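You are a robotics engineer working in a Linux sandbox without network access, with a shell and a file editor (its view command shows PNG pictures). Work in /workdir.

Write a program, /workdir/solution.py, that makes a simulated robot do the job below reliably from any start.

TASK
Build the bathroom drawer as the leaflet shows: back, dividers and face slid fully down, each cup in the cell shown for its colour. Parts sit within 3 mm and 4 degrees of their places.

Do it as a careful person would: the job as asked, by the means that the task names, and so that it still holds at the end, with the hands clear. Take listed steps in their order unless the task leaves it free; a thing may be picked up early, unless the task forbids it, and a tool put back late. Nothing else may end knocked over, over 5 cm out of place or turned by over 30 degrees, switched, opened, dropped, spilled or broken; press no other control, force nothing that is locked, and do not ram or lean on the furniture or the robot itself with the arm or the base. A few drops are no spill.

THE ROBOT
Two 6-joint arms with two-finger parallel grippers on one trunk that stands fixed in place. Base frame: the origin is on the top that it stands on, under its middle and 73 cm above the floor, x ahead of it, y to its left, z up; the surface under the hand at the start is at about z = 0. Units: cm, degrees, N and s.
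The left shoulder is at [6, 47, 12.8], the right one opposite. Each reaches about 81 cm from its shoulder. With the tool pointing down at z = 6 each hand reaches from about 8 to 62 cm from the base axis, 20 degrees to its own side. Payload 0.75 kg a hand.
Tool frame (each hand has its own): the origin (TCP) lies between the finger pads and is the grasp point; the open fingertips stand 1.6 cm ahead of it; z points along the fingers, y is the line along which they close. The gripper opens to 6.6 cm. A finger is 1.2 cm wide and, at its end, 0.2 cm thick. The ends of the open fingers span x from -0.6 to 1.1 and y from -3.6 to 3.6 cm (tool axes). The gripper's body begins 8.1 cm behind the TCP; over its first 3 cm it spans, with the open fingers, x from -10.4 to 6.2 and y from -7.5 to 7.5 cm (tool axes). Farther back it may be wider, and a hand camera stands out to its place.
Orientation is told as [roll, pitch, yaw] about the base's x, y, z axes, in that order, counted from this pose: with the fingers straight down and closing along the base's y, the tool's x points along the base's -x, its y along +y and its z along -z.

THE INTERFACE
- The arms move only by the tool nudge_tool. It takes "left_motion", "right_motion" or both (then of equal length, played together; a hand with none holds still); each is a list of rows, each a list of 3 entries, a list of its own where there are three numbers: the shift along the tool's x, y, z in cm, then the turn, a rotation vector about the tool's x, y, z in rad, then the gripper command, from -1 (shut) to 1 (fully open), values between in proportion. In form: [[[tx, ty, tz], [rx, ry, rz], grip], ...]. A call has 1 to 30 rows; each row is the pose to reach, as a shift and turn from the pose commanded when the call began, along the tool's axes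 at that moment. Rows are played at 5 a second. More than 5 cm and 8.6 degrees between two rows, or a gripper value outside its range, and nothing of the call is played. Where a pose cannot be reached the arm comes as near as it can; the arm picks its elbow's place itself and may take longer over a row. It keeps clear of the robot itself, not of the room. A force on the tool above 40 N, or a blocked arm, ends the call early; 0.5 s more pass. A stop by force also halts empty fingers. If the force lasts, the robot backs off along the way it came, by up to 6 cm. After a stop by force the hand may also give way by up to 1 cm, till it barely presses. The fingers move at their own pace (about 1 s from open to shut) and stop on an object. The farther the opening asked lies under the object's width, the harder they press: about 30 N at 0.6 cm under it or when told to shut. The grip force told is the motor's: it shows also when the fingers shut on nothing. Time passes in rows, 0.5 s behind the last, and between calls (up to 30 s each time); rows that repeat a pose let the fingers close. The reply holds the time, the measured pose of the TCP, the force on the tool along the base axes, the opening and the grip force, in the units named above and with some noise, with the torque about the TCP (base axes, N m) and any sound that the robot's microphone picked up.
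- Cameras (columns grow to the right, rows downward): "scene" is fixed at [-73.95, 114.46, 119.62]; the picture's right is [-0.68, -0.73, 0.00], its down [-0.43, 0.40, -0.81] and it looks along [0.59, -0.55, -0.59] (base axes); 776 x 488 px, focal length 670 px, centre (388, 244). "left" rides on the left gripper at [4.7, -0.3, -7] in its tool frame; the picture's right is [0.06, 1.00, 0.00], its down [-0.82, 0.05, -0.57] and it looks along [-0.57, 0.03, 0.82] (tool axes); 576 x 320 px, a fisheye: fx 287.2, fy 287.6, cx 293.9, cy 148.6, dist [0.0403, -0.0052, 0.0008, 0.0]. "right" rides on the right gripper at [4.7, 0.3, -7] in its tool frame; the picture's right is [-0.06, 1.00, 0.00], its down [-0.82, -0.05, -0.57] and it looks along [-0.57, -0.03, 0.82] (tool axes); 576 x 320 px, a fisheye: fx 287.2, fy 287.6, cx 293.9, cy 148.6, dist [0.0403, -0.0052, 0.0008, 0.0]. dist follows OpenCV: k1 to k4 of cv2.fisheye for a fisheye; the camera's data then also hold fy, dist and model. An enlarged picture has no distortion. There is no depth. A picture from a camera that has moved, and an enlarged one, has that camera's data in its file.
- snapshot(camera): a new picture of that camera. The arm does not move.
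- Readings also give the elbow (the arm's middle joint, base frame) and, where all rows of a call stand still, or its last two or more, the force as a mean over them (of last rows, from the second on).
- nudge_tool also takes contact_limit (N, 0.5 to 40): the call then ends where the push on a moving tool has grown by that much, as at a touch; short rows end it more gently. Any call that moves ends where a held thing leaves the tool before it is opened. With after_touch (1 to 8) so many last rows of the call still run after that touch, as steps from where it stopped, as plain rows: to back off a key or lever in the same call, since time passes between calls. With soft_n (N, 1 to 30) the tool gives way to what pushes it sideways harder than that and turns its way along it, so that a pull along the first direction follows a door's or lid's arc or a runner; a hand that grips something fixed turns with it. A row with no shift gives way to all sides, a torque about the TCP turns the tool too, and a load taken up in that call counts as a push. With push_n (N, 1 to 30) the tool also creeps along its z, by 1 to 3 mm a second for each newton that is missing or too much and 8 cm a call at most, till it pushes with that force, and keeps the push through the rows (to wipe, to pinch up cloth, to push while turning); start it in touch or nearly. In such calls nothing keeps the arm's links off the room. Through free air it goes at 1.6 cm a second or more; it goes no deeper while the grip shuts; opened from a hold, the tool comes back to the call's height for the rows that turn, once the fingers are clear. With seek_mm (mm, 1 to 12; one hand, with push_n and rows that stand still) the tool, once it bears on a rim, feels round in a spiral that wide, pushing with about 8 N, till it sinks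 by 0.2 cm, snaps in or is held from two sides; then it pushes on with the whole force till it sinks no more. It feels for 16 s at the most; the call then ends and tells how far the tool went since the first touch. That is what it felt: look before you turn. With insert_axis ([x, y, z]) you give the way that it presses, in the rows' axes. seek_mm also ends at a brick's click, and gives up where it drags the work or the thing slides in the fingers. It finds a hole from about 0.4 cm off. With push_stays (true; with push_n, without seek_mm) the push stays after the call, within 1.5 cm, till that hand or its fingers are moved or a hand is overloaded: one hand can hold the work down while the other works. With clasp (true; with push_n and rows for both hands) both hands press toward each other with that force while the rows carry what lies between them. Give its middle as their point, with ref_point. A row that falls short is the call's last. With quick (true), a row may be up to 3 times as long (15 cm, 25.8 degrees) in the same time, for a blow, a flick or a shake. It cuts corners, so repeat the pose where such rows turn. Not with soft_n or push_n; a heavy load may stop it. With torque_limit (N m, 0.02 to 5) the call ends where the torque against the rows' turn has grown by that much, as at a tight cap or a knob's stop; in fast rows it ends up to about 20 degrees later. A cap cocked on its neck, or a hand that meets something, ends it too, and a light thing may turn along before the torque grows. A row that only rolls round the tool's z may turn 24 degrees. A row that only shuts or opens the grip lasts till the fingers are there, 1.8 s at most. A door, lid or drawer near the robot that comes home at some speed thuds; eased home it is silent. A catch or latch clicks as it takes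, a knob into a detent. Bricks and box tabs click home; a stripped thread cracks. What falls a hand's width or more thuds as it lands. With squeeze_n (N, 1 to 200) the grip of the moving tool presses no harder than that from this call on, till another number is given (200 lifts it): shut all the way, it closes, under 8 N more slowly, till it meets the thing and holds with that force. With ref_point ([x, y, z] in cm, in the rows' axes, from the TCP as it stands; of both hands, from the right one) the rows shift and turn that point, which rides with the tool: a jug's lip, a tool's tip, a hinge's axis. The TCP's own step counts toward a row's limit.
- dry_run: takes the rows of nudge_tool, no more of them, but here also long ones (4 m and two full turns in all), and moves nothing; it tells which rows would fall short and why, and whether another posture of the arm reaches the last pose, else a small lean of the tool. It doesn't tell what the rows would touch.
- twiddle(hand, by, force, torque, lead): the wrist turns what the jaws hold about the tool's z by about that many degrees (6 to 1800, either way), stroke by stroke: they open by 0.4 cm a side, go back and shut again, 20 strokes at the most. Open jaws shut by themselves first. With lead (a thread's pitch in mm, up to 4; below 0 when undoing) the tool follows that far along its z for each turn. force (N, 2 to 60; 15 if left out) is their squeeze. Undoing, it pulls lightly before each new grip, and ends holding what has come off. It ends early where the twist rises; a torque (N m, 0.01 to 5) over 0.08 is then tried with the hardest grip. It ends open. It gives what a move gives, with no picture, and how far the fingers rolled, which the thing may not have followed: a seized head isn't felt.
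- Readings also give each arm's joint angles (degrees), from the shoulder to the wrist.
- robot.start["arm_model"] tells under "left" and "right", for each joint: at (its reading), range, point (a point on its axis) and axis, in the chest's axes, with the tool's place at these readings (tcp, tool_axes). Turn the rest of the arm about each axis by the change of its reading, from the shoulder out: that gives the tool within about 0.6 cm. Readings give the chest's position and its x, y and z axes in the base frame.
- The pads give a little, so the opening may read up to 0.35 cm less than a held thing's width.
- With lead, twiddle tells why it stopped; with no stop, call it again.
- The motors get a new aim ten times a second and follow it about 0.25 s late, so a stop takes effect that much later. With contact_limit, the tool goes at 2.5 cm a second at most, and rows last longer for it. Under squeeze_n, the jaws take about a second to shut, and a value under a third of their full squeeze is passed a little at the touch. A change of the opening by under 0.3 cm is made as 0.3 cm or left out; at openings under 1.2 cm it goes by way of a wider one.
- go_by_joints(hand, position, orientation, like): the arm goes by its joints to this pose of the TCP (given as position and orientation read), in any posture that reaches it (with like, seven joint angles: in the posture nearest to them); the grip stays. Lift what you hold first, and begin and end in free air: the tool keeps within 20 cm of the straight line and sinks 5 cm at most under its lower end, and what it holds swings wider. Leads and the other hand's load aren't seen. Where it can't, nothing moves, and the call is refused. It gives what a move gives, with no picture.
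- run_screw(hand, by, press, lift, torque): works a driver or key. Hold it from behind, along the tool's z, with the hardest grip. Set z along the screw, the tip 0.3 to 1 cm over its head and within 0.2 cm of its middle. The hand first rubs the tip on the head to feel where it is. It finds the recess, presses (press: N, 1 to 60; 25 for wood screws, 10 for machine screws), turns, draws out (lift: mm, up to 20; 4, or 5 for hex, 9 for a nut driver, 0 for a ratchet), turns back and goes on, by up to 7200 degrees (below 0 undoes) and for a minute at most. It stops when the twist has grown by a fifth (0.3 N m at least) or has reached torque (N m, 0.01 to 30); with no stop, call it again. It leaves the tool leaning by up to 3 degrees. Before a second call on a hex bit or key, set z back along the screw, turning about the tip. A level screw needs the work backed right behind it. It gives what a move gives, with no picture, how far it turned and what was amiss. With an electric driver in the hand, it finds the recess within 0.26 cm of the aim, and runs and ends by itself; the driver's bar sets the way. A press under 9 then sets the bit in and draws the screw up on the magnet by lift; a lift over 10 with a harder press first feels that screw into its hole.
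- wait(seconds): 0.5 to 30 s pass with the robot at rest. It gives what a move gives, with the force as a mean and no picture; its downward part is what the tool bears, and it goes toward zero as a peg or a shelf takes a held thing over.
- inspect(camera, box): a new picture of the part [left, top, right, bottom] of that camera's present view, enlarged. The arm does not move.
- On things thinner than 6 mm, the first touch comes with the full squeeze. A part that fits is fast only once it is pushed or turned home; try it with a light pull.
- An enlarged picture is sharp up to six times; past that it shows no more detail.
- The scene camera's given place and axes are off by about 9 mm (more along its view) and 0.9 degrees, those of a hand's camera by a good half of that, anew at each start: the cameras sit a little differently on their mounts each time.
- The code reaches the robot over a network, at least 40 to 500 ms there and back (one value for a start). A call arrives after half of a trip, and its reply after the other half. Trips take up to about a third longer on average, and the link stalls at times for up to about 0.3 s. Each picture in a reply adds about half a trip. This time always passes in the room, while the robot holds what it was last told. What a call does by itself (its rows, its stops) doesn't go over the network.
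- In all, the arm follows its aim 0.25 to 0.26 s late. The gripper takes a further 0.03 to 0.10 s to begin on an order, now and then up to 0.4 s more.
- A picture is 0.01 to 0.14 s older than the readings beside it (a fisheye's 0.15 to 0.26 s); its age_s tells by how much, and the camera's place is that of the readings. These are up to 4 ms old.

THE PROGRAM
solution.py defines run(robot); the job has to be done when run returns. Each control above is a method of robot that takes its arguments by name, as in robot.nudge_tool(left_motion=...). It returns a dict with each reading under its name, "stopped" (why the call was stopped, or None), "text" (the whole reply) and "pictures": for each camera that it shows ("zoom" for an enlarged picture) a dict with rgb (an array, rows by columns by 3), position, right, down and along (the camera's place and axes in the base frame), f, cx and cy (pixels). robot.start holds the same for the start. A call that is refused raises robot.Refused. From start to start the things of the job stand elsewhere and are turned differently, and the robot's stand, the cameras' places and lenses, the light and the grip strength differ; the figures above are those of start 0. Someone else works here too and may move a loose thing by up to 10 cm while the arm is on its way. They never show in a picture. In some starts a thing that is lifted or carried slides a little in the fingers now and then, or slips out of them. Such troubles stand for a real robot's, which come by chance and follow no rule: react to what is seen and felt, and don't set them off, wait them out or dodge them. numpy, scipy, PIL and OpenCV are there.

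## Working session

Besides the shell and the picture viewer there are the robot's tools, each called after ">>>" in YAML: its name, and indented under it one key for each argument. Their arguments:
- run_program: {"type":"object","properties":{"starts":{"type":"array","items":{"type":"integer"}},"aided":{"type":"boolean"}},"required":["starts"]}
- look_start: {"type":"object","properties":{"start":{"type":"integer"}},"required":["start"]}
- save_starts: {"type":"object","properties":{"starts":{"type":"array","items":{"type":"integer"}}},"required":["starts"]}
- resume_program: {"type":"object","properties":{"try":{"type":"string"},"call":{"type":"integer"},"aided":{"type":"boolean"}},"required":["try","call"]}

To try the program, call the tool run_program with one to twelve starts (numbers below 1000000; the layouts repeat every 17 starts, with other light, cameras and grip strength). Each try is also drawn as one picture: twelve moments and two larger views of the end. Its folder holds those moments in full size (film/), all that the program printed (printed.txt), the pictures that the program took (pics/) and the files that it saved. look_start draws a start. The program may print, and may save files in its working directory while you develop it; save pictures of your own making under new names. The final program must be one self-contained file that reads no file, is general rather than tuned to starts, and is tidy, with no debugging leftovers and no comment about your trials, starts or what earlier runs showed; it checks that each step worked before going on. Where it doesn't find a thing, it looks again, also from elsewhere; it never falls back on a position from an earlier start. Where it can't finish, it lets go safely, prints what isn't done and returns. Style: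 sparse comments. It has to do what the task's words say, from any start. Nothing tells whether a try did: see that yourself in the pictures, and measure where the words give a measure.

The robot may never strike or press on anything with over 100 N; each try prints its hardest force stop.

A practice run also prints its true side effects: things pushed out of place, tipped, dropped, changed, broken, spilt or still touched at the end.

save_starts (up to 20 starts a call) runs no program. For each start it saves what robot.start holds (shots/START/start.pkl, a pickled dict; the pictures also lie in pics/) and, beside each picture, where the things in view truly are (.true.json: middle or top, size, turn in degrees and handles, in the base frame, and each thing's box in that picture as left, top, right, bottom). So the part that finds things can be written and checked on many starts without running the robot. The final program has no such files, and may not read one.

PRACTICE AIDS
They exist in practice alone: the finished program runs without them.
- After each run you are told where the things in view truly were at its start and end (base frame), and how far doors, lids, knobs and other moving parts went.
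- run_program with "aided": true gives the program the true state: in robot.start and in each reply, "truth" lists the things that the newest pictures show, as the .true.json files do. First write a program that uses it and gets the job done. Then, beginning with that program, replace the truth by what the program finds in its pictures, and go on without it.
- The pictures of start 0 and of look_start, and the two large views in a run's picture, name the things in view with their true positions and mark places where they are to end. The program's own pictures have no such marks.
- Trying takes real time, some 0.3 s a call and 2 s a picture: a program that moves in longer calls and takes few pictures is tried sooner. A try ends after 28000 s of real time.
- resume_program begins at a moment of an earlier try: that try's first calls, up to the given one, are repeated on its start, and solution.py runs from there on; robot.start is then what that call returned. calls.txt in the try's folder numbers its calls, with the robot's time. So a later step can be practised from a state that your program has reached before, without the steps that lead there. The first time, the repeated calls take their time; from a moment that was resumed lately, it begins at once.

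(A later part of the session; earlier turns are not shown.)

```bash
cd /workdir && cat src/e_plan.py src/f_scene.py
```

```text
# ---------------------------------------------------------------- keeping clear

HAND_BOXES = [((-2.8, -7.6, -11), (2.8, 7.6, -7.8)), ((-3.5, -3, -20), (3.5, 3, -8)),
              ((-10.8, -2.6, -14.2), (-3, 2.6, -9.2)), ((2, -1.6, -11), (6.1, 1.6, -6.6))]


def lump(boxes, T=np.eye(4)):
    return Thing(Body(boxes, [((0, 0, 0), (0, 0, 0.1))]), T)


def balls_in(box, radius):
    """Balls (x, y, z, radius) that nearly fill a box."""
    low, high = np.array(box, float)
    radius = min(radius, 0.62 * (high - low).min())
    axes = [np.linspace(a + 0.75 * radius, b - 0.75 * radius, 1 + math.ceil((b - a - 1.5 * radius) / max(1.5 * radius, 0.9)))
            if b - a > 1.7 * radius else [(a + b) / 2] for a, b in zip(low, high)]
    return [(*p, radius) for p in itertools.product(*axes)]


def finger_span(depth):
    """A finger's x range and thickness at this distance from its tip."""
    return -0.2 - 0.365 * depth, 0.85 + 0.21 * depth, min(0.24 + 0.44 * depth, 2.7)


PALM = [b for box, radius in zip(HAND_BOXES, (2, 3.6, 2, 1.4)) for b in balls_in(box, radius)]
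PALM_BALLS = len(PALM)


@functools.lru_cache(maxsize=64)
def hand_balls(width):
    balls = list(PALM)
    for depth in (0.1, 0.5, 1.0, 1.6, 2.3, 3.1, 4.1, 5.3, 6.8, 8.3):
        low, high, thick = finger_span(min(depth, 7.2))
        radius = thick / 2
        for x in np.linspace(low + 0.7 * radius, high - 0.7 * radius, 3):
            balls += [(x, sign * (width / 2 + radius), 1.62 - depth, radius) for sign in (-1, 1)]
    return np.array(balls)


@functools.lru_cache(maxsize=64)
def hand_body(width):
    boxes = list(HAND_BOXES)
    for near, far in ((0, 1.2), (1.2, 2.8), (2.8, 5), (5, 9.4)):
        low, high, thick = finger_span(min(far, 7.2))
        boxes += mirrored([((low, width / 2, 1.7 - near), (high, width / 2 + thick, 1.6 - far))], (1, -1, 1))
    return lump(boxes).body


@functools.lru_cache(maxsize=None)
def body_balls(body):
    return np.array([b for box in body.solid for b in balls_in(box, 1.0)])


def moved_balls(T, balls):
    return np.column_stack([apply(T, balls[:, :3]), balls[:, 3]])


def bar(a, b, radius):
    along = b - a
    R = axes_zy(along, np.cross(EZ, along) + 1e-6 * EY)
    return lump([((-radius, -radius, -0.7 * radius), (radius, radius, np.linalg.norm(along) + 0.7 * radius))], pose(a, R))


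def arm_things(arm, q=None, width=None):
    elbow, wrist, T = arm.linkage.links(arm.q if q is None else q)
    hand = Thing(hand_body(round(arm.width if width is None else width, 1)), T)
    return [hand, bar(elbow, wrist, 4.5), bar(arm.given.shoulder, elbow, 4)]


def stands(arms):
    """The top that the robot stands on, its post and its arms' feet."""
    boxes = [((-60, -120, -10), (120, 120, 0)), ((-6, -6, 0), (5.5, 6, 14)), ((-25, -5, 0), (3, 5, 90))]
    for arm in arms:
        x, y, _ = arm.given.shoulder
        boxes += [((x - a, y - b, 0), (x + a, y + b, z)) for a, b, z in
                  ((10.3, 4.5, 1.2), (4.5, 10.3, 1.2), (8, 8, 1.2), (6.6, 3.5, 16), (3.5, 6.6, 16), (5.3, 5.3, 16))]
        boxes.append(((x - 22, y - 6, 0), (x, y + 6, 8)))
    return lump(boxes)


class Room:
    """Distances from balls to the solid boxes of some things."""

    def __init__(self, things):
        self.axes = np.concatenate([np.tile(t.T[:3, :3].T, (len(t.body.solid), 1)) for t in things])
        middles = np.concatenate([apply(t.T, t.body.solid.mean(1)) for t in things])
        self.offset = (self.axes * np.repeat(middles, 3, axis=0)).sum(1)[:, None].astype(np.float32)
        self.half = np.concatenate([np.diff(t.body.solid, axis=1).ravel() / 2 for t in things])[:, None].astype(np.float32)
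        self.axes = self.axes.astype(np.float32)

    def clearance(self, balls):
        balls = balls.astype(np.float32)
        d = np.maximum(np.abs(self.axes @ balls[:, :3].T - self.offset) - self.half, 0)
        d *= d
        return float((np.sqrt((d[0::3] + d[1::3] + d[2::3]).min(0)) - balls[:, 3]).min())


def arm_balls(arm, q, hand):
    elbow, wrist, T = arm.linkage.links(q)
    links = np.column_stack([elbow + np.outer(np.linspace(0, 1, 7), wrist - elbow), np.full(7, 5.0)])
    return np.vstack([moved_balls(T, hand), links])


def carried_balls(arm):
    hand = hand_balls(round(arm.width, 1))
    return np.vstack([hand, moved_balls(arm.in_hand, body_balls(arm.held.body))]) if arm.held else hand


def find_way(arm, goal, room, margin):
    """Corners of a short joint path to the goal that keeps the margin, or None."""
    hand, levers = carried_balls(arm), rad(np.array([55, 55, 42, 24, 24, 15]))

    def clear(q):
        return room.clearance(arm_balls(arm, q, hand))

    def length(a, b):
        return float(np.linalg.norm((a - b) * levers))

    def passable(i, j):
        a, b, total, s = nodes[i], nodes[j], length(nodes[i], nodes[j]), 0
        while s < total:
            room_here = clear(a + (b - a) * s / total)
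            need = min(margin, free[i] + 0.15 * s - 0.1, free[j] + 0.15 * (total - s) - 0.1)
            if room_here < need:
                return False
            s += max(0.8, room_here - need)
        return True

    nodes = [arm.q, goal]
    free = [clear(q) for q in nodes]
    if passable(0, 1):
        return [goal]
    rng, ends, known = np.random.default_rng(2), [arm.linkage.fk(q) for q in nodes], {(0, 1): False}
    for spread in (0, 12, 30):
        extra = [arm.linkage.ik(shifted(T, up * EZ + back * unit(arm.given.shoulder - T[:3, 3])))
                 for T in ends for up in (3, 7, 13, 20) for back in (0, 7)] if not spread else []
        for t in rng.random(50):
            q = nodes[0] + (goal - nodes[0]) * t + rng.normal(size=6) * spread
            q[1:3] -= rng.random(2) * (30, 15)
            extra.append(q if arm.linkage.chain.room(q) > 8 else None)
        for q in extra:
            if q is not None and clear(q) > margin:
                nodes.append(q), free.append(margin + 1)
        heap, done = [(0, 0, 0, (0,))], set()
        while heap:
            _, cost, i, route = heapq.heappop(heap)
            if i in done:
                continue
            if i:
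                if route[-2:] not in known:
                    known[route[-2:]] = passable(*route[-2:])
                if not known[route[-2:]]:
                    continue
            if i == 1:
                return [nodes[k] for k in route[1:]]
            done.add(i)
            for j in set(range(len(nodes))) - done if len(route) < 5 else {1}:
                step = cost + length(nodes[i], nodes[j]) + 6
                heapq.heappush(heap, (step + length(nodes[j], goal), step, j, route + (j,)))
    return None


# ---------------------------------------------------------------- looking round

def level(T, z):
    return pose([T[0, 3], T[1, 3], z], rz(yaw_of(T)))


def sliding(owners, pivot, shift, turn):
    return Free(owners, pivot, [shift, shift, 1e-3], [1e-3, 1e-3, turn])


class Scene:
    """What is known of the work top, and the moves that take the cameras round it."""

    def __init__(self, robot):
        self.left, self.right = self.arms = Arm(robot, "left"), Arm(robot, "right")
        self.left.other, self.right.other = self.right, self.left
        self.stands = stands(self.arms)
        self.rng = np.random.default_rng(0)
        self.unseen = [lump([((8, -70, 0), (70, 70, 13)), ((47, -70, 0), (70, 70, 29))])]
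        self.things, self.views = [], []
        self.board = self.shell = None

    def obstacles(self, arm, without=()):
        things = [t for t in self.things if t is not arm.held and t not in without]
        return [self.stands] + self.unseen + things + arm_things(arm.other)

    def in_sight(self, arm):
        return self.things + arm_things(arm.other)

    def go(self, arm, q, margin=2.5, pace=1.0):
        if not arm.anchored:
            arm.anchor()
        way = find_way(arm, q, Room(self.obstacles(arm)), margin)
        if way is None:
            raise Trouble(f"no free way for the {arm.side} arm")
        stopped = arm.travel(way, pace)
        if stopped:
            raise Trouble(f"the {arm.side} arm was stopped: {stopped}")

    def park(self, arm):
        side = np.sign(arm.given.shoulder[1])
        self.go(arm, arm.linkage.ik(pose([24, 34 * side, 30], rz(-35 * side) @ DOWN)), 3)

    def viewpoints(self, arm, target, distance, steep, count=200, margin=3.0, also=()):
        """Free arm postures whose camera has the target in the clear part of its view."""
        room, hand = Room(self.obstacles(arm) + list(also)), carried_balls(arm)
        found = []
        for _ in range(20 * count):
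            around, roll = self.rng.uniform(0, 360, 2)
            toward = -(rz(around) @ ry(-self.rng.uniform(*steep)))[:, 0]
            R = axes_zy(toward, rz(roll) @ EX + 0.01 * EZ) @ rx(-self.rng.uniform(15, 22))
            camera = pose(target - toward * self.rng.uniform(*distance), R)
            q = arm.linkage.ik(camera @ inv(arm.linkage.mount), 7)
            if q is not None and abs(q[3]) < 120 and room.clearance(arm_balls(arm, q, hand)) > margin:
                found.append((q, camera))
                if len(found) == count:
                    break
        return found

    def wide_look(self, arm, target, first=False):
        """A wide picture from a posture unlike the earlier ones, so that it also tells about the arm."""
        options = self.viewpoints(arm, target, (38, 44) if first else (27, 36), (65, 90) if first else (48, 88), 40, 4.5)
        if not options:
            return None
        earlier = [v.q for v in self.views if v.arm is arm]
        if first:
            q = max(options, key=lambda o: abs(o[1][1, 0]) - np.abs(o[0] - arm.q).max() / 300)[0]
        else:
            def novelty(option):
                apart = np.abs(np.array(earlier + [arm.q]) - option[0]) / [25, 30, 30, 45, 30, 90]
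                return np.minimum(apart, 1).sum(1).min() - np.abs(option[0] - arm.q).max() / 150
            q = max(options, key=novelty)[0]
        self.go(arm, q, 4)
        arm.call("wait", seconds=0.5)
        return arm.picture()

    def find_mount(self, arm, view):
        """Where the camera sits on the hand, from the fingertips that it sees."""
        placed = view.T
        view.T, view.blocked = arm.linkage.given_mount, np.zeros_like(view.blocked)
        pairs, free = [(view, Thing(make_fingers(arm.width), np.eye(4)))], Free(view, view.T[:3, 3], 0.55, 0.5)
        fit = search(pairs, free, blur=6, count=5000)
        found = view.T, whitener(refine(pairs, [free], (), (3, 2.5)), 0.03, 0.05)
        view.T, view.maps = placed, {}
        if fit < 0.6:
            return False
        self.mounts[arm] = found
        return True

    def find_board(self, view):
        board = Thing(BOARD, pose([31, 0, 0]), "board")
        kit = [board] + [Thing(body, board.T @ pose([x, y, BOARD_TOP]), name) for name, body, (x, y) in RACKS]
        tries = []
        for y in (-8, -4, 0, 4, 8):
            free = Free(kit, view.T[:3, 3], [1.2, 2, 1], [2, 2.5, 4])
            start = [t.T for t in kit], free.pivot, free.moved
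            for thing in kit:
                thing.T = shifted(thing.T, y * EY)
            tries.append((search([(view, t) for t in kit], free, kit, 8, 8000, 3), board.T))
            restore(free, start)
        fit, found = max(tries, key=lambda t: t[0])
        if fit < 0.36:
            return False
        move = level(found, 0) @ inv(board.T)
        for thing in kit:
            thing.T = move @ thing.T
        view.T = board.T @ inv(found) @ view.T
        self.board, self.things = board, kit
        return True

    def register(self, view, doubt):
        """Finds the camera's true pose from the kit's edges."""
        others = self.in_sight(view.arm)
        free = Free(view, view.arm.tool[:3, 3], 0.3 + 0.4 * doubt, 0.6 + 2.2 * doubt)
        view.fit = search([(view, t) for t in self.things], free, others, 8, int(2500 + 7000 * doubt ** 2))
        view.others, view.maps = arm_things(view.arm.other), {}
        return view.fit > 0.36

    def adjust(self):
        """Refits cameras and things together, then the arms to the cameras."""
        loose = [t for t in self.things if t.body in (SHELL, FACE) and fit_of(self.views, t, self.things) > 0.45]
        pairs = [(v, t) for v in self.views for t in self.things if t.body not in (FACE, CUP, LEAFLET) or t in loose]
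        frees = [Free(v, v.T[:3, 3], 1, 2) for v in self.views] + [sliding(t, t.middle, 0.5, 2) for t in loose]
        covariance = refine(pairs, frees, self.things, (4, 2.5, 2.5))
        for k, view in enumerate(self.views):
            view.weight = whitener(3 * covariance[6 * k:6 * k + 6, 6 * k:6 * k + 6], 0.03, 0.07)
        self.calibrate()

    def calibrate(self):
        frame, misfit = calibrate(self.arms, self.views, self.mounts)
        for owner in self.things + self.views:
            owner.T = frame @ owner.T
        return misfit

    def ground(self, points):
        inside = (np.abs(apply(inv(self.board.T), points)[..., :2]) < BOARD.high[:2]).all(-1)
        return np.where(inside, BOARD_TOP, 0.0)

    def candidates(self, views, body, rests, spots, count, apart, variants=3, blur=6):
        """The likeliest poses of a body, a few unlike ones for each of the best spots."""
        spots = spots + np.outer(self.ground(spots), EZ)
        scores, found = sweep(views, body, rests, spots, blur), []
        turns = np.array([[gap(a, b)[1] for b in rests] for a in rests])
        for _ in range(count):
            near = np.linalg.norm(spots - spots[scores.max(0).argmax()], axis=1) < apart
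            local = scores * near
            for _ in range(variants):
                k, n = np.unravel_index(local.argmax(), local.shape)
                found.append(shifted(rests[k], spots[n]))
                local[turns[k] < 50] = 0
            scores[:, near] = 0
        return found

    def facing(self, views, point, count):
        """The pictures that show a point best."""
        def merit(view):
            uv = view.project(point + 4 * np.vstack([np.eye(3), -np.eye(3)]))
            return view.shows(uv).mean() - np.linalg.norm(view.T[:3, 3] - point) / 150
        return sorted((v for v in views if v.shows(v.project(point))), key=merit)[::-1][:count]

    def find_shell(self, views):
        rests = [resting(SHELL, rz(a)) for a in range(0, 360, 5)]
        x, y, _ = self.board.T[:3, 3]
        known = [t for t in self.things if t.body is not SHELL]
        views, found = self.facing(views, np.array([x, y, 4]), 5) or views, []
        for view in views:
            explain(view, known)
        for T in self.candidates(views, SHELL, rests, grid((x - 14.5, x + 14.5), (y - 18, y + 18), 1.0), 3, 2, 3, 7):
            shell = Thing(SHELL, level(T, BOARD_TOP))
            found.append((search([(v, shell) for v in views], sliding(shell, shell.middle, 0.7, 2.5), known, 4, 600), shell.T))
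        fit, T = max(found, key=lambda f: f[0])
        if fit < 0.42:
            return False
        if self.shell is None:
            self.shell = Thing(SHELL, T, "shell")
            self.things.append(self.shell)
        self.shell.T = T
        return True

    def find_loose(self, views, body, rests, spots, known, count, apart):
        """Fitted poses of a loose body with their fits, best first."""
        for view in views:
            explain(view, known)
        found = []
        for T in self.candidates(views, body, rests, spots, count, apart):
            thing = Thing(body, T)
            best = self.facing(views, thing.middle, 3)
            turn = 9 if body is CUP else 4
            search([(v, thing) for v in best], Free(thing, thing.middle, [0.6, 0.6, 0.4], turn), known, 4, 1200, 2)
            found.append((fit_of(self.facing(views, thing.middle, 4), thing, known), thing))
        return sorted(found, key=lambda f: -f[0])

    def survey(self):
        self.mounts = {}
        for arm in self.arms:
            self.park(arm)
        spots = {self.left: [(0, 8), (-8, 24), (4, 30), (0, 2), (-12, 36), (-10, 12), (2, 16)],
                 self.right: [(0, -8), (0, -28), (-4, -36), (0, -2), (4, -30), (-8, -14), (2, -16)]}
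        for arm in self.right, self.left:
            taken = 0
            for x, y in spots[arm] * 2:
                target = apply(self.board.T if self.board else pose([31, 0, 0]), [x, y, 3])
                view = self.wide_look(arm, target, taken == 0)
                if view is None:
                    continue
                if arm not in self.mounts and self.find_mount(arm, view):
                    self.calibrate()
                    view.T = arm.linkage.fk(view.q) @ arm.linkage.mount
                view.blocked = arm.finger_mask(view)
                doubt = 0.2 if self.board is None else (1.5, 1.2, 1, 0.7, 0.5)[min(taken, 4)]
                if (self.board or self.find_board(view)) and self.register(view, doubt):
                    self.views.append(view)
                    taken += 1
                    if self.shell is None:
                        self.find_shell(self.views[-3:])
                    self.adjust()
                if taken == len(spots[arm]):
                    break
            if taken < 4 or arm not in self.mounts:
                raise Trouble(f"the {arm.side} camera does not show the kit")
            self.park(arm)
```

```bash
cd /workdir && cat src/g_grasp.py dev.py exp/harness.py exp/e5.py exp/t4.py build.py
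```

```text
# ---------------------------------------------------------------- choosing grips

class Grip:
    """The tool's pose in a body's frame; `inserts` tells whether the part can be put in with it."""

    def __init__(self, point, approach, across, width, cost, inserts=False, give=0.0):
        self.T = pose(point, axes_zy(approach, across))
        self.width, self.cost, self.inserts, self.give = width, cost, inserts, give
        self.opening = round(min(6.6, width + 1.5 + 0.04 * abs(give)), 1)


WEIGHT = {LONG: 0.4, SHORT: 0.3, BACK: 0.85, FACE: 2.8, CUP: 0.3}


def plate_grips(body):
    (_, near, _), (half, far, height) = body.solid[0]
    thick, y, heavy = far - near, (near + far) / 2, WEIGHT[body]
    depth = 0.45 if body is FACE else 0.9
    offsets = {LONG: (1.6, 3, 4.4, 7.8, 10), SHORT: (0, 1.3, 4.7, 6.5)}.get(body, (0, 2, 4, 6.3, 10.8))
    offsets = sorted({s * x for x in offsets for s in (-1, 1)})
    grips = []
    for side in (-1, 1):
        for x, tilt in itertools.product(offsets, (0, 12, -12, 24, -24, 36, -36, 50, -50, 65, -65)):
            cost = (0.08 + 0.12 * heavy) * abs(x) + 0.3 * (tilt / 20) ** 2
            grips.append(Grip((x, y, height - depth), ry(tilt) @ -EZ, side * EY, thick, cost, True))
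            grips.append(Grip((x, y, 0.9), ry(tilt) @ EZ, side * EY, thick, cost + 0.5))
        for end, z, tilt in itertools.product((-1, 1), (0.3, 0.7), (0, 30, -30)):
            grips.append(Grip((end * (half - 1), y, z * height), ry(tilt) @ EX * -end, side * EY, thick, 1.5 + 1.6 * heavy))
        if height < 6.5:
            for x, face, tilt in itertools.product(offsets, (-1, 1), (0, 20, -20)):
                approach = rz(tilt) @ EY * face
                point = np.array([x, y + face * (thick / 2 - 0.08 - 0.55 * abs(approach[0])), height / 2]) - 1.62 * approach
                grips.append(Grip(point, approach, side * EZ, height, 3 + 0.2 * abs(x) + abs(tilt) / 15))
    return grips


def cup_grips():
    grips = []
    for quarter, side in itertools.product(range(4), (-1, 1)):
        turn = rz(90 * quarter)
        for tilt in (0, 12, 24, 36, 48):
            if tilt or quarter < 2:
                approach = turn @ ry(tilt) @ -EZ
                grips.append(Grip(np.array([0, 0, 4.75 + tilt / 250]) - 1.2 * approach, approach, turn @ EY * side, 5.15,
                                  0.3 * (tilt / 20) ** 2, True))
        for tilt, z in itertools.product((45, 60, 75, 90, 110, 135, 160, 180), (1.8, 3.3, 4.6)):
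            approach = turn @ ry(tilt) @ -EZ
            grips.append(Grip(np.array([0, 0, z]) - 0.6 * approach, approach, turn @ EY * side, 4.85 + z / 18, 1 + tilt / 200))
    return grips


@functools.lru_cache(maxsize=None)
def grips_of(body):
    """All grips in which the open hand is clear of the body itself."""
    room = Room([Thing(body, np.eye(4))])
    grips = cup_grips() if body is CUP else plate_grips(body)
    for grip in grips:
        balls = moved_balls(grip.T, hand_balls(grip.opening))
        grip.clear = room.clearance(balls[:PALM_BALLS]) > 0.7 and room.clearance(balls[PALM_BALLS:]) > 0.02
    return sorted((g for g in grips if g.clear), key=lambda g: g.cost)


def strain(arm, q):
    """How much a posture is to be shunned: a stretched elbow, joints near their ends, a straight wrist."""
    bend = q[2] - arm.given.crank
    return (max(0, 45 - bend) / 22) ** 2 + max(0, 14 - arm.linkage.chain.room(q)) / 12 + max(0, 28 - q[4]) / 15


def reach_cost(arm, poses, opening, room, margin=0.2):
    """Cost of passing the hand through these poses, or infinity."""
    qs, tightest = [], 9
    for T in poses:
        q = arm.linkage.ik(T, 3.5)
        if q is None or (qs and np.abs(q - qs[-1]).max() > 50):
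            return math.inf
        qs.append(q)
    for q in qs:
        balls = arm_balls(arm, q, hand_balls(opening))
        tightest = min(tightest, room.clearance(balls))
        if tightest < margin:
            return math.inf
    return max(strain(arm, q) for q in qs) + max(0, 1 - tightest)


def backed(T, distance):
    return T @ pose([0, 0, -distance])


@functools.lru_cache(maxsize=200000)
def hands_apart(a, b):
    """Clearance between two hands on one body, also while either comes or goes."""
    room = Room([Thing(hand_body(b.opening), backed(b.T, d)) for d in (0, 3)])
    return room.clearance(np.vstack([moved_balls(backed(a.T, d), hand_balls(a.opening)) for d in (0, 3)]))


def twist_on(grip, body, R):
    """Torque of the body's weight on a grip, weighted by how badly fingers bear it."""
    torque = grip.T[:3, :3].T @ np.cross(body.middle - grip.T[:3, 3], R.T @ -EZ) * WEIGHT[body]
    return float(np.linalg.norm(torque * [0.3, 1, 0.5]))


MEETING_TURNS = [rz(a) @ ry(b) @ rx(c) for a in range(0, 360, 20) for b in (0, 20, -20, 45, -45, 80, -80)
                 for c in (0, 30, -30, 60, -60, 90, -90, 135, -135, 180)]


def meeting(body, giver, given, taker, taken, room):
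    """A pose in the air where both hands can hold the body, with its cost."""
    span = unit(taker.given.shoulder - giver.given.shoulder)
    between, options = (given.T[:3, 3] + taken.T[:3, 3]) / 2, []
    for R in MEETING_TURNS:
        a, b = R @ given.T[:3, 2], R @ taken.T[:3, 2]
        if a @ span > -0.25 and b @ span < 0.25 and max(a[2], b[2]) < 0.35:
            options.append((0.15 * (twist_on(given, body, R) + twist_on(taken, body, R)) + 0.5 * (b - a) @ span, R))
    best = math.inf, None
    for cost, R in sorted(options, key=lambda o: o[0])[:40]:
        for x, y, z in itertools.product((27, 21, 33), (0, 6, -6), (17, 22, 28)):
            T = pose(np.array([x, y, z]) - R @ between, R)
            qs = [arm.linkage.ik(backed(T @ grip.T, d), 8) for arm, grip in ((giver, given), (taker, taken)) for d in (0, 7)]
            if any(q is None for q in qs) or max(np.abs(qs[0] - qs[1]).max(), np.abs(qs[2] - qs[3]).max()) > 40:
                continue
            total = cost + strain(giver, qs[0]) + strain(taker, qs[2]) + 0.05 * z
            if total >= best[0]:
                continue
            first, second = arm_balls(giver, qs[0], hand_balls(given.opening)), arm_balls(taker, qs[2], hand_balls(taken.opening))
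            if (room.clearance(np.vstack([first, second, moved_balls(T, body_balls(body))])) > 3
                    and Room(arm_things(giver, qs[0])[1:]).clearance(second) > 3
                    and Room(arm_things(taker, qs[2])[1:]).clearance(first) > 3):
                best = total, T
    return best


class Goal:
    """A place in the shell for a part, in each of the turns that come to the same."""

    def __init__(self, name, body, point, turns, lift, colour=None):
        self.name, self.body, self.lift, self.colour = name, body, lift, colour
        self.poses = [pose(point, rz(a)) for a in turns]


def release_height(body, grip, T, room):
    """How far over its seat a part has to be let go for the fingers to stay clear."""
    for height in (0, 0.6, 1.2, 1.8, 2.2) if body is CUP else (0,):
        if room.clearance(moved_balls(shifted(T, height * EZ) @ grip.T, hand_balls(parting(grip)))) > 0.22:
            return height
    return None


def parting(grip):
    return round(min(6.6, grip.width + 0.8), 1)


def placing(arm, grip, goal, shell, room):
    """Cost, seat (in the shell's frame) and release height of the best way to put the part in with this grip."""
    best = math.inf, None, None
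    for seat in goal.poses if grip.inserts else ():
        T = shell.T @ seat
        if arm.linkage.ik(T @ grip.T) is None:
            continue
        height = release_height(goal.body, grip, T, room)
        if height is not None:
            low = shifted(T, height * EZ) @ grip.T
            poses = [backed(low, 4), low, shifted(T, goal.lift / 2 * EZ) @ grip.T, shifted(T, (goal.lift + 1.5) * EZ) @ grip.T]
            cost = reach_cost(arm, poses, parting(grip), room) + 0.4 * height + grip.cost
            best = min(best, (cost, seat, height), key=lambda b: b[0])
    return best


def picking(arm, grip, thing, room):
    T = thing.T @ grip.T
    margin = 0.02 if grip.cost >= 3 else 0.25
    return reach_cost(arm, [backed(T, 6), backed(T, 3), T, shifted(T, 4 * EZ)], grip.opening, room, margin) + grip.cost


HANDOVER, HAND_GAP = 4.0, 1.2


def best_chain(body, firsts, lasts, room):
    """The cheapest way from a first hold to a last one through at most two handovers.

    Holds are (cost, arm, grip); returns the cost and a list of (arm, grip, meeting pose)."""
    firsts, lasts = sorted(firsts, key=lambda h: h[0])[:40], sorted(lasts, key=lambda h: h[0])[:40]
    best = math.inf, None

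    @functools.lru_cache(maxsize=None)
    def passing(giver, given, taken):
        return meeting(body, giver, given, giver.other, taken, room)

    def chains():
        pairs = sorted(((a[0] + b[0], a, b) for a in firsts for b in lasts), key=lambda p: p[0])
        for cost, (_, arm, grip), (_, last_arm, last) in pairs:
            if arm is not last_arm and hands_apart(grip, last) > HAND_GAP:
                yield cost + HANDOVER + max(0, 2.5 - hands_apart(grip, last)), [(arm, grip), (last_arm, last)]
        for cost, (_, arm, grip), (_, last_arm, last) in [p for p in pairs if p[1][1] is p[2][1]][:25]:
            fitting = (g for g in grips_of(body) if hands_apart(grip, g) > HAND_GAP + 0.5 and hands_apart(g, last) > HAND_GAP + 0.5)
            for middle in itertools.islice(fitting, 4):
                yield cost + middle.cost + 2 * HANDOVER, [(arm, grip), (arm.other, middle), (arm, last)]

    for tried, (cost, holds) in enumerate(sorted(chains(), key=lambda c: c[0])):
        if cost >= best[0] or tried >= (6 if best[1] else 60):
            break
        steps = [holds[0] + (None,)]
        for (giver, given), (taker, taken) in zip(holds, holds[1:]):
            extra, T = passing(giver, given, taken)
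            cost += extra
            steps.append((taker, taken, T))
            if T is None:
                break
        best = min(best, (cost, steps), key=lambda b: b[0])
    return best
import pickle, json, glob, sys, time
import numpy as np, cv2
np.set_printoptions(precision=3,suppress=True,linewidth=170)
def load(*names):
    g={}
    for n in names: exec(compile(open(f'/workdir/src/{n}.py').read(),n,'exec'),g)
    return g
def montage(ims, cols, out, size=None):
    if size: ims=[cv2.resize(i,size,interpolation=cv2.INTER_AREA) for i in ims]
    h=max(i.shape[0] for i in ims); w=max(i.shape[1] for i in ims)
    rows=(len(ims)+cols-1)//cols
    M=np.zeros((rows*h,cols*w,3),np.uint8)
    for k,i in enumerate(ims):
        M[k//cols*h:k//cols*h+i.shape[0],k%cols*w:k%cols*w+i.shape[1]]=i
    cv2.imwrite(out,M)
def overlay(g,view,things,others=(),label='',scale=1):
    im=np.ascontiguousarray(view.rgb[...,::-1])
    if scale!=1: im=cv2.resize(im,None,fx=scale,fy=scale,interpolation=cv2.INTER_CUBIC)
    for t in things:
        keep=g['visible_samples'](view,t,others)
        if len(keep)<3: continue
        off,w,P,G=g['match_edges'](view,t,keep,2.5)
        for uv,o,ww in zip(view.project(P),off,w):
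            c=(0,255,0) if ww>0 and abs(o)<1.2 else (0,0,255)
            p=(uv+0.5)*scale-0.5
            cv2.circle(im,(int(round(p[0]*4)),int(round(p[1]*4))),4,c,-1,cv2.LINE_AA,2)
    cv2.putText(im,label,(4,16),0,0.55,(255,255,0),1,cv2.LINE_AA)
    return im
def allsrc(): return load(*[p.split('/')[-1][:-3] for p in sorted(glob.glob('/workdir/src/*.py'))])
def decode(p):
    p=dict(p); p['rgb']=cv2.imdecode(p['rgb'],1); return p
def scene_from(g,run):
    start,log,X=pickle.load(open(f'/workdir/runs/{run}/rec.pkl','rb'))
    class R: pass
    R.start=start; s=g['Scene'](R); arms={a.side:a for a in s.arms}
    for a in s.arms: a.linkage=g['Linkage'](a.given,a.linkage.given_mount,X['errors'][a.side]); a.q=a.linkage.ik(g['pose']([24,34*np.sign(a.given.shoulder[1]),30],g['DOWN']))
    B={'board':'BOARD','back':'BACK','long divider':'LONG','short divider':'SHORT','face':'FACE','shell':'SHELL','leaflet':'LEAFLET'}
    s.things=[g['Thing'](g[B.get(n,'CUP')],T,n) for n,T in X['things']]; s.board=s.things[0]; s.shell=[t for t in s.things if t.name=='shell'][0]
    pics=[c[2]['pictures']['zoom'] for c in log if c[0]=='inspect']
    for side,read,T,q,others in X['views']:
        p=[p for p in pics if np.abs(p['position']-read[:3,3]).max()<1e-6][0]
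        v=g['View'](decode(p)); v.T=T; v.q=q; v.arm=arms[side]; v.blocked=v.arm.finger_mask(v); v.others=[g['lump'](b,T) for b,T in others]; s.views.append(v)
    s.mounts={a:(a.linkage.mount,g['whitener'](np.zeros((6,6)),.05,.3)) for a in s.arms}
    return s
def truth_of(g,s,st):
    tr=json.load(open(f'/workdir/shots/{st%17}/pics/000_scene.true.json'))['things']
    b=[o for o in tr if 'board' in o['name']]; b=b[0] if b else dict(centre=[31.5,4],yaw=-90)
    F=s.board.T@g['inv'](g['pose']([*b['centre'][:2],0],g['rz'](b['yaw']+90)))
    return [(o['name'],g['apply'](F,o['centre']),o['yaw'],o['tilt']) for o in tr]
SURVEYS={int(r.split('start')[1]):r.split('/')[-1] for r in sorted(glob.glob('/workdir/runs/00[78]_*'))}


# ---- development harness: records every call
import pickle, time as _time
class Recorder:
    def __init__(s, robot):
        s._r=robot; s.start=robot.start; s.Refused=robot.Refused; s.log=[]; s.t0=_time.time()
    def __getattr__(s,name):
        def f(**kw):
            try: r=getattr(s._r,name)(**kw)
            except s.Refused as e:
                s.log.append((name,kw,e.args)); print('REFUSED',name,str(e)[:150]); raise
            q=dict(r); q['pictures']={k:{a:(b if a!='rgb' else cv2.imencode('.png',b,[cv2.IMWRITE_PNG_COMPRESSION,1])[1]) for a,b in p.items()} for k,p in (r.get('pictures') or {}).items()}
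            s.log.append((name,kw,q)); return r
        return f
    def save(s,extra=None): pickle.dump((s.start,s.log,extra),open('rec.pkl','wb'))
_run=run
def run(robot):
    global REC
    REC=Recorder(robot); EXTRA.clear()
    try: _run(REC)
    finally:
        REC.save(EXTRA); print('calls',len(REC.log),'pics',sum(c[0]=='inspect' for c in REC.log),'real',round(_time.time()-REC.t0),'cpu',round(_time.process_time()))
EXTRA={}

def run(robot):
    np.set_printoptions(precision=2,suppress=True,linewidth=170)
    s=Scene(robot)
    try: s.survey()
    finally:
        EXTRA['views']=[(v.arm.side,v.read,v.T,v.q,[(t.body.boxes,t.T) for t in v.others]) for v in s.views]
        EXTRA['things']=[(t.name,t.T) for t in s.things]; EXTRA['errors']={a.side:a.linkage.errors for a in s.arms}
    print('fit',np.array([v.fit for v in s.views])); print('misfit',s.calibrate())
    print('board',s.board.T[:2,3],round(yaw_of(s.board.T),2),'shell',apply(s.shell.T,[0,10.05,0])[:2],round(yaw_of(s.shell.T),1))
import sys; sys.path[:0]=['/workdir']
from dev import *
g=allsrc(); globals().update({k:v for k,v in g.items() if not k.startswith('__')})
FA=pickle.load(open('exp/faces.pkl','rb'))
def layout(st):
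    class R: start=pickle.load(open(f'shots/{st}/start.pkl','rb'))
    s=Scene(R); s.unseen=[]
    tr=json.load(open(f'shots/{st}/pics/000_scene.true.json'))['things']
    b=[o for o in tr if 'board' in o['name']]; b=b[0] if b else dict(centre=[31.5,4],yaw=-90)
    s.board=Thing(BOARD,pose([*b['centre'][:2],0],rz(b['yaw']+90)),'board')
    s.things=[s.board]+[Thing(body,s.board.T@pose([x,y,1.2]),n) for n,body,(x,y) in RACKS]
    if st in FA: s.things[-1].T=s.board.T@FA[st]
    for o in tr:
        c=np.array(o['centre'])
        if 'shell' in o['name']: s.shell=Thing(SHELL,pose([c[0],c[1],1.2],rz(o['yaw']))@pose([0,-10.05,0]),'shell'); s.things.append(s.shell)
        if 'leaflet' in o['name']: s.things.append(Thing(LEAFLET,pose([47.27,c[1],.33],ry(-60)@rz(-90)),'leaflet'))
        if 'cup' in o['name']:
            R=rz(o['yaw'])@ry(o['tilt'] if o['tilt']>45 else 0); s.things.append(Thing(CUP,pose(c-R@CUP.middle,R),'cup'))
    return s
def desc(arm,g,body):
    d=g.T[:3,2]; return f"{arm.side[0]}({g.T[0,3]:.0f},{g.T[2,3]:.0f};{deg(np.arccos(-d[2])):.0f})"
if __name__=='__main__':
  print({k:len(grips_of(b)) for k,b in dict(L=LONG,S=SHORT,B=BACK,F=FACE,C=CUP).items()})
  for st in [int(a) for a in sys.argv[1:]] or range(17):
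    s=layout(st); t0=time.time()
    goals=[Goal('B',BACK,(0,19.2,.6),(0,180),6.4)]+[Goal('L',LONG,(0,y,.6),(0,180),6.4) for y in LONG_ROWS]+[Goal('S',SHORT,(x,9.975,.6),(90,270),6.4) for x in (-6.05,0,6.05)]
    goals+=[Goal('C',CUP,cell_middle(*c),(0,90,180,270),6.4) for c in((0,0),(3,2),(0,2),(3,0))]+[Goal('F',FACE,(0,0,0),(0,),7)]
    done=[]; line=f'{st}:'
    for goal in goals:
        thing=[t for t in s.things if t.body is goal.body and t not in done][0]
        room=Room([s.stands]+[t for t in s.things if t is not thing])
        P={(a,gr):picking(a,gr,thing,room) for a in s.arms for gr in grips_of(goal.body)}
        Q={(a,gr):placing(a,gr,goal,s.shell,room)[0] for a in s.arms for gr in grips_of(goal.body)}
        k=min(P,key=lambda k:P[k]+Q[k]); c=P[k]+Q[k]; txt=desc(*k,goal.body)
        if c>4:
            c2,steps=best_chain(goal.body,[(v,*k) for k,v in P.items() if v<99],[(v,*k) for k,v in Q.items() if v<99],room)
            if c2<c: c=c2; txt='>'.join(desc(a,gr,goal.body) for a,gr,_ in steps)
        if c>99: txt=f'NONE(p{min(P.values()):.0f},q{min(Q.values()):.0f})'
        line+=f' {goal.name}{c:.0f}'+(':'+txt if c>2.5 else '')
        thing.T=s.shell.T@goal.poses[0]; done.append(thing)
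    print(line,f'{time.time()-t0:.0f}s')
import sys,glob
parts=sorted(glob.glob('/workdir/src/*.py'))
args=sys.argv[1:]
if args and args[0].startswith('-'): parts=[p for p in parts if p.split('/')[-1][0]<=args[0][1]]; args=args[1:]
open('/workdir/solution.py','w').write(''.join(open(p).read() for p in parts+[f'/workdir/exp/{a}.py' for a in args]))
```

```bash
cd /workdir; ls runs exp view; cat shots/0/pics/000_scene.true.json | head -c 3000; cat exp/t2.py exp/t3.py
```

```text
exp:
base0.py
e1.py
e2.py
e3.py
e4.py
e5.py
faces.pkl
fit1.pkl
fit1.py
fit10.py
fit2.pkl
fit2.py
fit3.py
fit3_2.pkl
fit3_7.pkl
fit4.py
fit5.py
fit6.py
fit7.pkl
fit7.py
fit8.py
fit9.py
harness.py
par.py
pfit.py
t1.py
t2.py
t3.py
t4.py

runs:
002_start14
003_start11
004_start11
004_start28
004_start45
005_start5
006_start14
006_start19
006_start2
006_start7
006_start8
007_start0
007_start3
008_start1
008_start10
008_start11
008_start12
008_start13
008_start14
008_start15
008_start16
008_start4
008_start5
008_start6
008_start9

view:
m.png
m1.png
scenes0.png
scenes1.png
scenes2.png
{"time_s": 0.0, "things": [{"name": "drawer shell", "centre": [26.2, 1.2, 4.7], "size": [26.0, 21.3, 7.0], "yaw": 80.0, "tilt": 0, "foot_top_z": [1.2, 8.2], "box": [391, 215, 510, 303]}, {"name": "drawer back", "centre": [31.5, -24.8, 4.4], "size": [24.5, 0.9, 6.4], "yaw": 0.0, "tilt": 0, "foot_top_z": [1.2, 7.6], "box": [464, 190, 528, 240]}, {"name": "long divider", "centre": [31.5, -16.0, 3.5], "size": [24.5, 0.6, 4.5], "yaw": 0.0, "tilt": 0, "foot_top_z": [1.2, 5.7], "box": [445, 206, 508, 247]}, {"name": "long divider", "centre": [31.5, -20.3, 3.5], "size": [24.5, 0.6, 4.5], "yaw": 0.0, "tilt": 0, "foot_top_z": [1.2, 5.7], "box": [455, 200, 517, 246]}, {"name": "short divider", "centre": [33.5, 23.0, 3.5], "size": [17.4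, 0.6, 4.5], "yaw": 0.0, "tilt": 0, "foot_top_z": [1.2, 5.7], "box": [353, 260, 397, 301]}, {"name": "short divider", "centre": [33.5, 27.0, 3.5], "size": [17.4, 0.6, 4.5], "yaw": 0.0, "tilt": 0, "foot_top_z": [1.2, 5.7], "box": [342, 266, 386, 309]}, {"name": "short divider", "centre": [33.5, 31.0, 3.5], "size": [17.4, 0.6, 4.5], "yaw": 0.0, "tilt": 0, "foot_top_z": [1.2, 5.7], "box": [331, 272, 363, 309]}, {"name": "square cup", "centre": [24.0, 44.5, 4.0], "size": [5.2, 5.2, 6.2], "yaw": 149.0, "tilt": 18, "foot_top_z": [-0.1, 8.0], "box": [320, 317, 349, 351]}, {"name": "square cup", "centre": [11.2, 20.2, 2.5], "size": [5.2, 5.2, 6.2], "yaw": -177.0, "tilt": 88, "foot_top_z": [-0.2, 5.3], "box": [425, 303, 456, 337]}, {"name": "square cup", "centre": [36.0, 40.3, 4.3], "size": [5.2, 5.2, 6.2], "yaw": -154.0, "tilt": 0, "foot_top_z": [1.2, 7.4], "box": [305, 286, 331, 319]}, {"name": "square cup", "centre": [17.7, 27.6, 4.3], "size": [5.2, 5.2, 6.2], "yaw": -13.0, "tilt": 0, "foot_top_z": [1.2, 7.4], "box": [389, 297, 416, 332]}, {"name": "bathroom drawer face", "centre": [27.2, -40.0, 2.3], "size": [28.0, 4.1, 9.5], "yaw": -26.0, "tilt": 124, "foot_top_z": [-2.1, 6.6], "box": [507, 176, 570, 235]}, {"name": "drawer kit board", "centre": [31.5, 4.0, 1.4], "size": [78.0, 30.0, 2.8], "yaw": -90.0, "tilt": 0, "foot_top_z": [0.0, 2.8], "box": [288, 193, 553, 351]}, {"name": "leaflet", "centre": [56.8, 42.0, 13.3], "size": [42.0, 19.3, 26.5], "yaw": -90.0, "tilt": 0, "foot_top_z": [0.0, 26.5], "box": [174, 166, 349, 333]}]}import sys; sys.path[:0]=['/workdir']
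from dev import *
g=allsrc(); globals().update({k:v for k,v in g.items() if not k.startswith('__')})
np.set_printoptions(precision=1)
for st in [int(a) for a in sys.argv[1:]] or sorted(SURVEYS):
    s=scene_from(g,SURVEYS[st]); tr=truth_of(g,s,st); t0=time.time()
    old=s.shell.T; s.find_shell(s.views); 
    for v in s.views: v.T=v.arm.linkage.fk(v.q)@v.arm.linkage.mount
    s.adjust()
    sh=[t for t in tr if 'shell' in t[0]][0]
    print(st,'shell err',np.round(10*(apply(s.shell.T,[0,10.05,3.5])-sh[1]),1),'moved',np.round(gap(old,s.shell.T),2),'fit %.2f'%fit_of(s.views,s.shell,s.things),'misfit',s.calibrate().max().round(1),round(time.time()-t0,1))
    t0=time.time()
    rests=[resting(CUP,rz(a)) for a in range(0,90,15)]+[resting(CUP,rz(a)@ry(88)) for a in range(0,360,15)]
    views=[v for v in s.views if v.arm is s.left]
    F=s.find_loose(views,CUP,rests,grid((6,48),(0,56),0.8),s.things,7,4)
    cups=[t for t in tr if 'cup' in t[0]]; line=''; seen=[]
    for fit,t in F:
        d=[np.linalg.norm(t.middle-c[1]) for c in cups]; k=int(np.argmin(d))
        dup=any(np.linalg.norm(t.middle-m)<3.5 for m in seen); seen.append(t.middle)
        if dup and d[k]>3: continue
        if dup:
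            if abs(tilt_of(t.T)-cups[k][3])>15: line+=f' [{k}:{fit:.2f} t{tilt_of(t.T):.0f}]'
        elif d[k]<3: line+=f' {k}:{fit:.2f} d{d[k]:.1f} t{tilt_of(t.T):.0f}/{cups[k][3]}'
        else: line+=f' X:{fit:.2f}'
    print('  ',line,round(time.time()-t0,1))
import sys; sys.path[:0]=['/workdir']
from dev import *
g=allsrc(); globals().update({k:v for k,v in g.items() if not k.startswith('__')})
np.set_printoptions(precision=1)
out={}
for st in [int(a) for a in sys.argv[1:]] or sorted(SURVEYS):
    s=scene_from(g,SURVEYS[st]); tr=truth_of(g,s,st); t0=time.time()
    face=[t for t in s.things if t.name=='face'][0]; known=[t for t in s.things if t is not face]
    f0=fit_of(s.views,face,s.things); line=f'{st} rackfit {f0:.2f} '
    ft=[t for t in tr if 'face' in t[0]][0]
    if st in (0,1,3,9,13,16):
        rests=[resting(FACE,rz(a)@rx(t)) for a in range(0,360,6) for t in (0,65,80,105,124,-90)]
        views=s.facing(s.views,face.middle,4)
        x,y,_=face.middle
        F=s.find_loose(views,FACE,rests,grid((x-13,x+13),(y-15,y+12),1.2),known,3,3)
        line+=' '.join(f'{f:.2f}:d{np.linalg.norm(t.middle-ft[1]):.1f},t{tilt_of(t.T):.0f}' for f,t in F)+f' | {ft[3]} {time.time()-t0:.0f}s'
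        out[st]=inv(s.board.T)@F[0][1].T
    t0=time.time()
    for v in s.views: explain(v,s.things)
    R=ry(-60)@rz(-90)
    rests=[pose([*-(rz(a)@R@LEAFLET.middle)[:2],0.33],rz(a)@R) for a in range(-15,16,3)]
    spots=grid((48,68),(-50,60),0.8)
    sc=sweep(s.views,LEAFLET,rests,spots,6,120); k,n=np.unravel_index(sc.argmax(),sc.shape)
    L=Thing(LEAFLET,shifted(rests[k],spots[n])); vs=sorted(s.views,key=lambda v:-len(visible_samples(v,L,s.things)))[:4]
    f=search([(v,L) for v in vs],sliding(L,L.middle,.6,2),s.things,4,600)
    print(line,' leaflet',round(sc.max(),2),round(f,2),L.T[:3,3],[t for t in tr if 'leaf' in t[0]][0][1][1].round(1),round(time.time()-t0))
pickle.dump(out,open('exp/faces.pkl','wb'))
```

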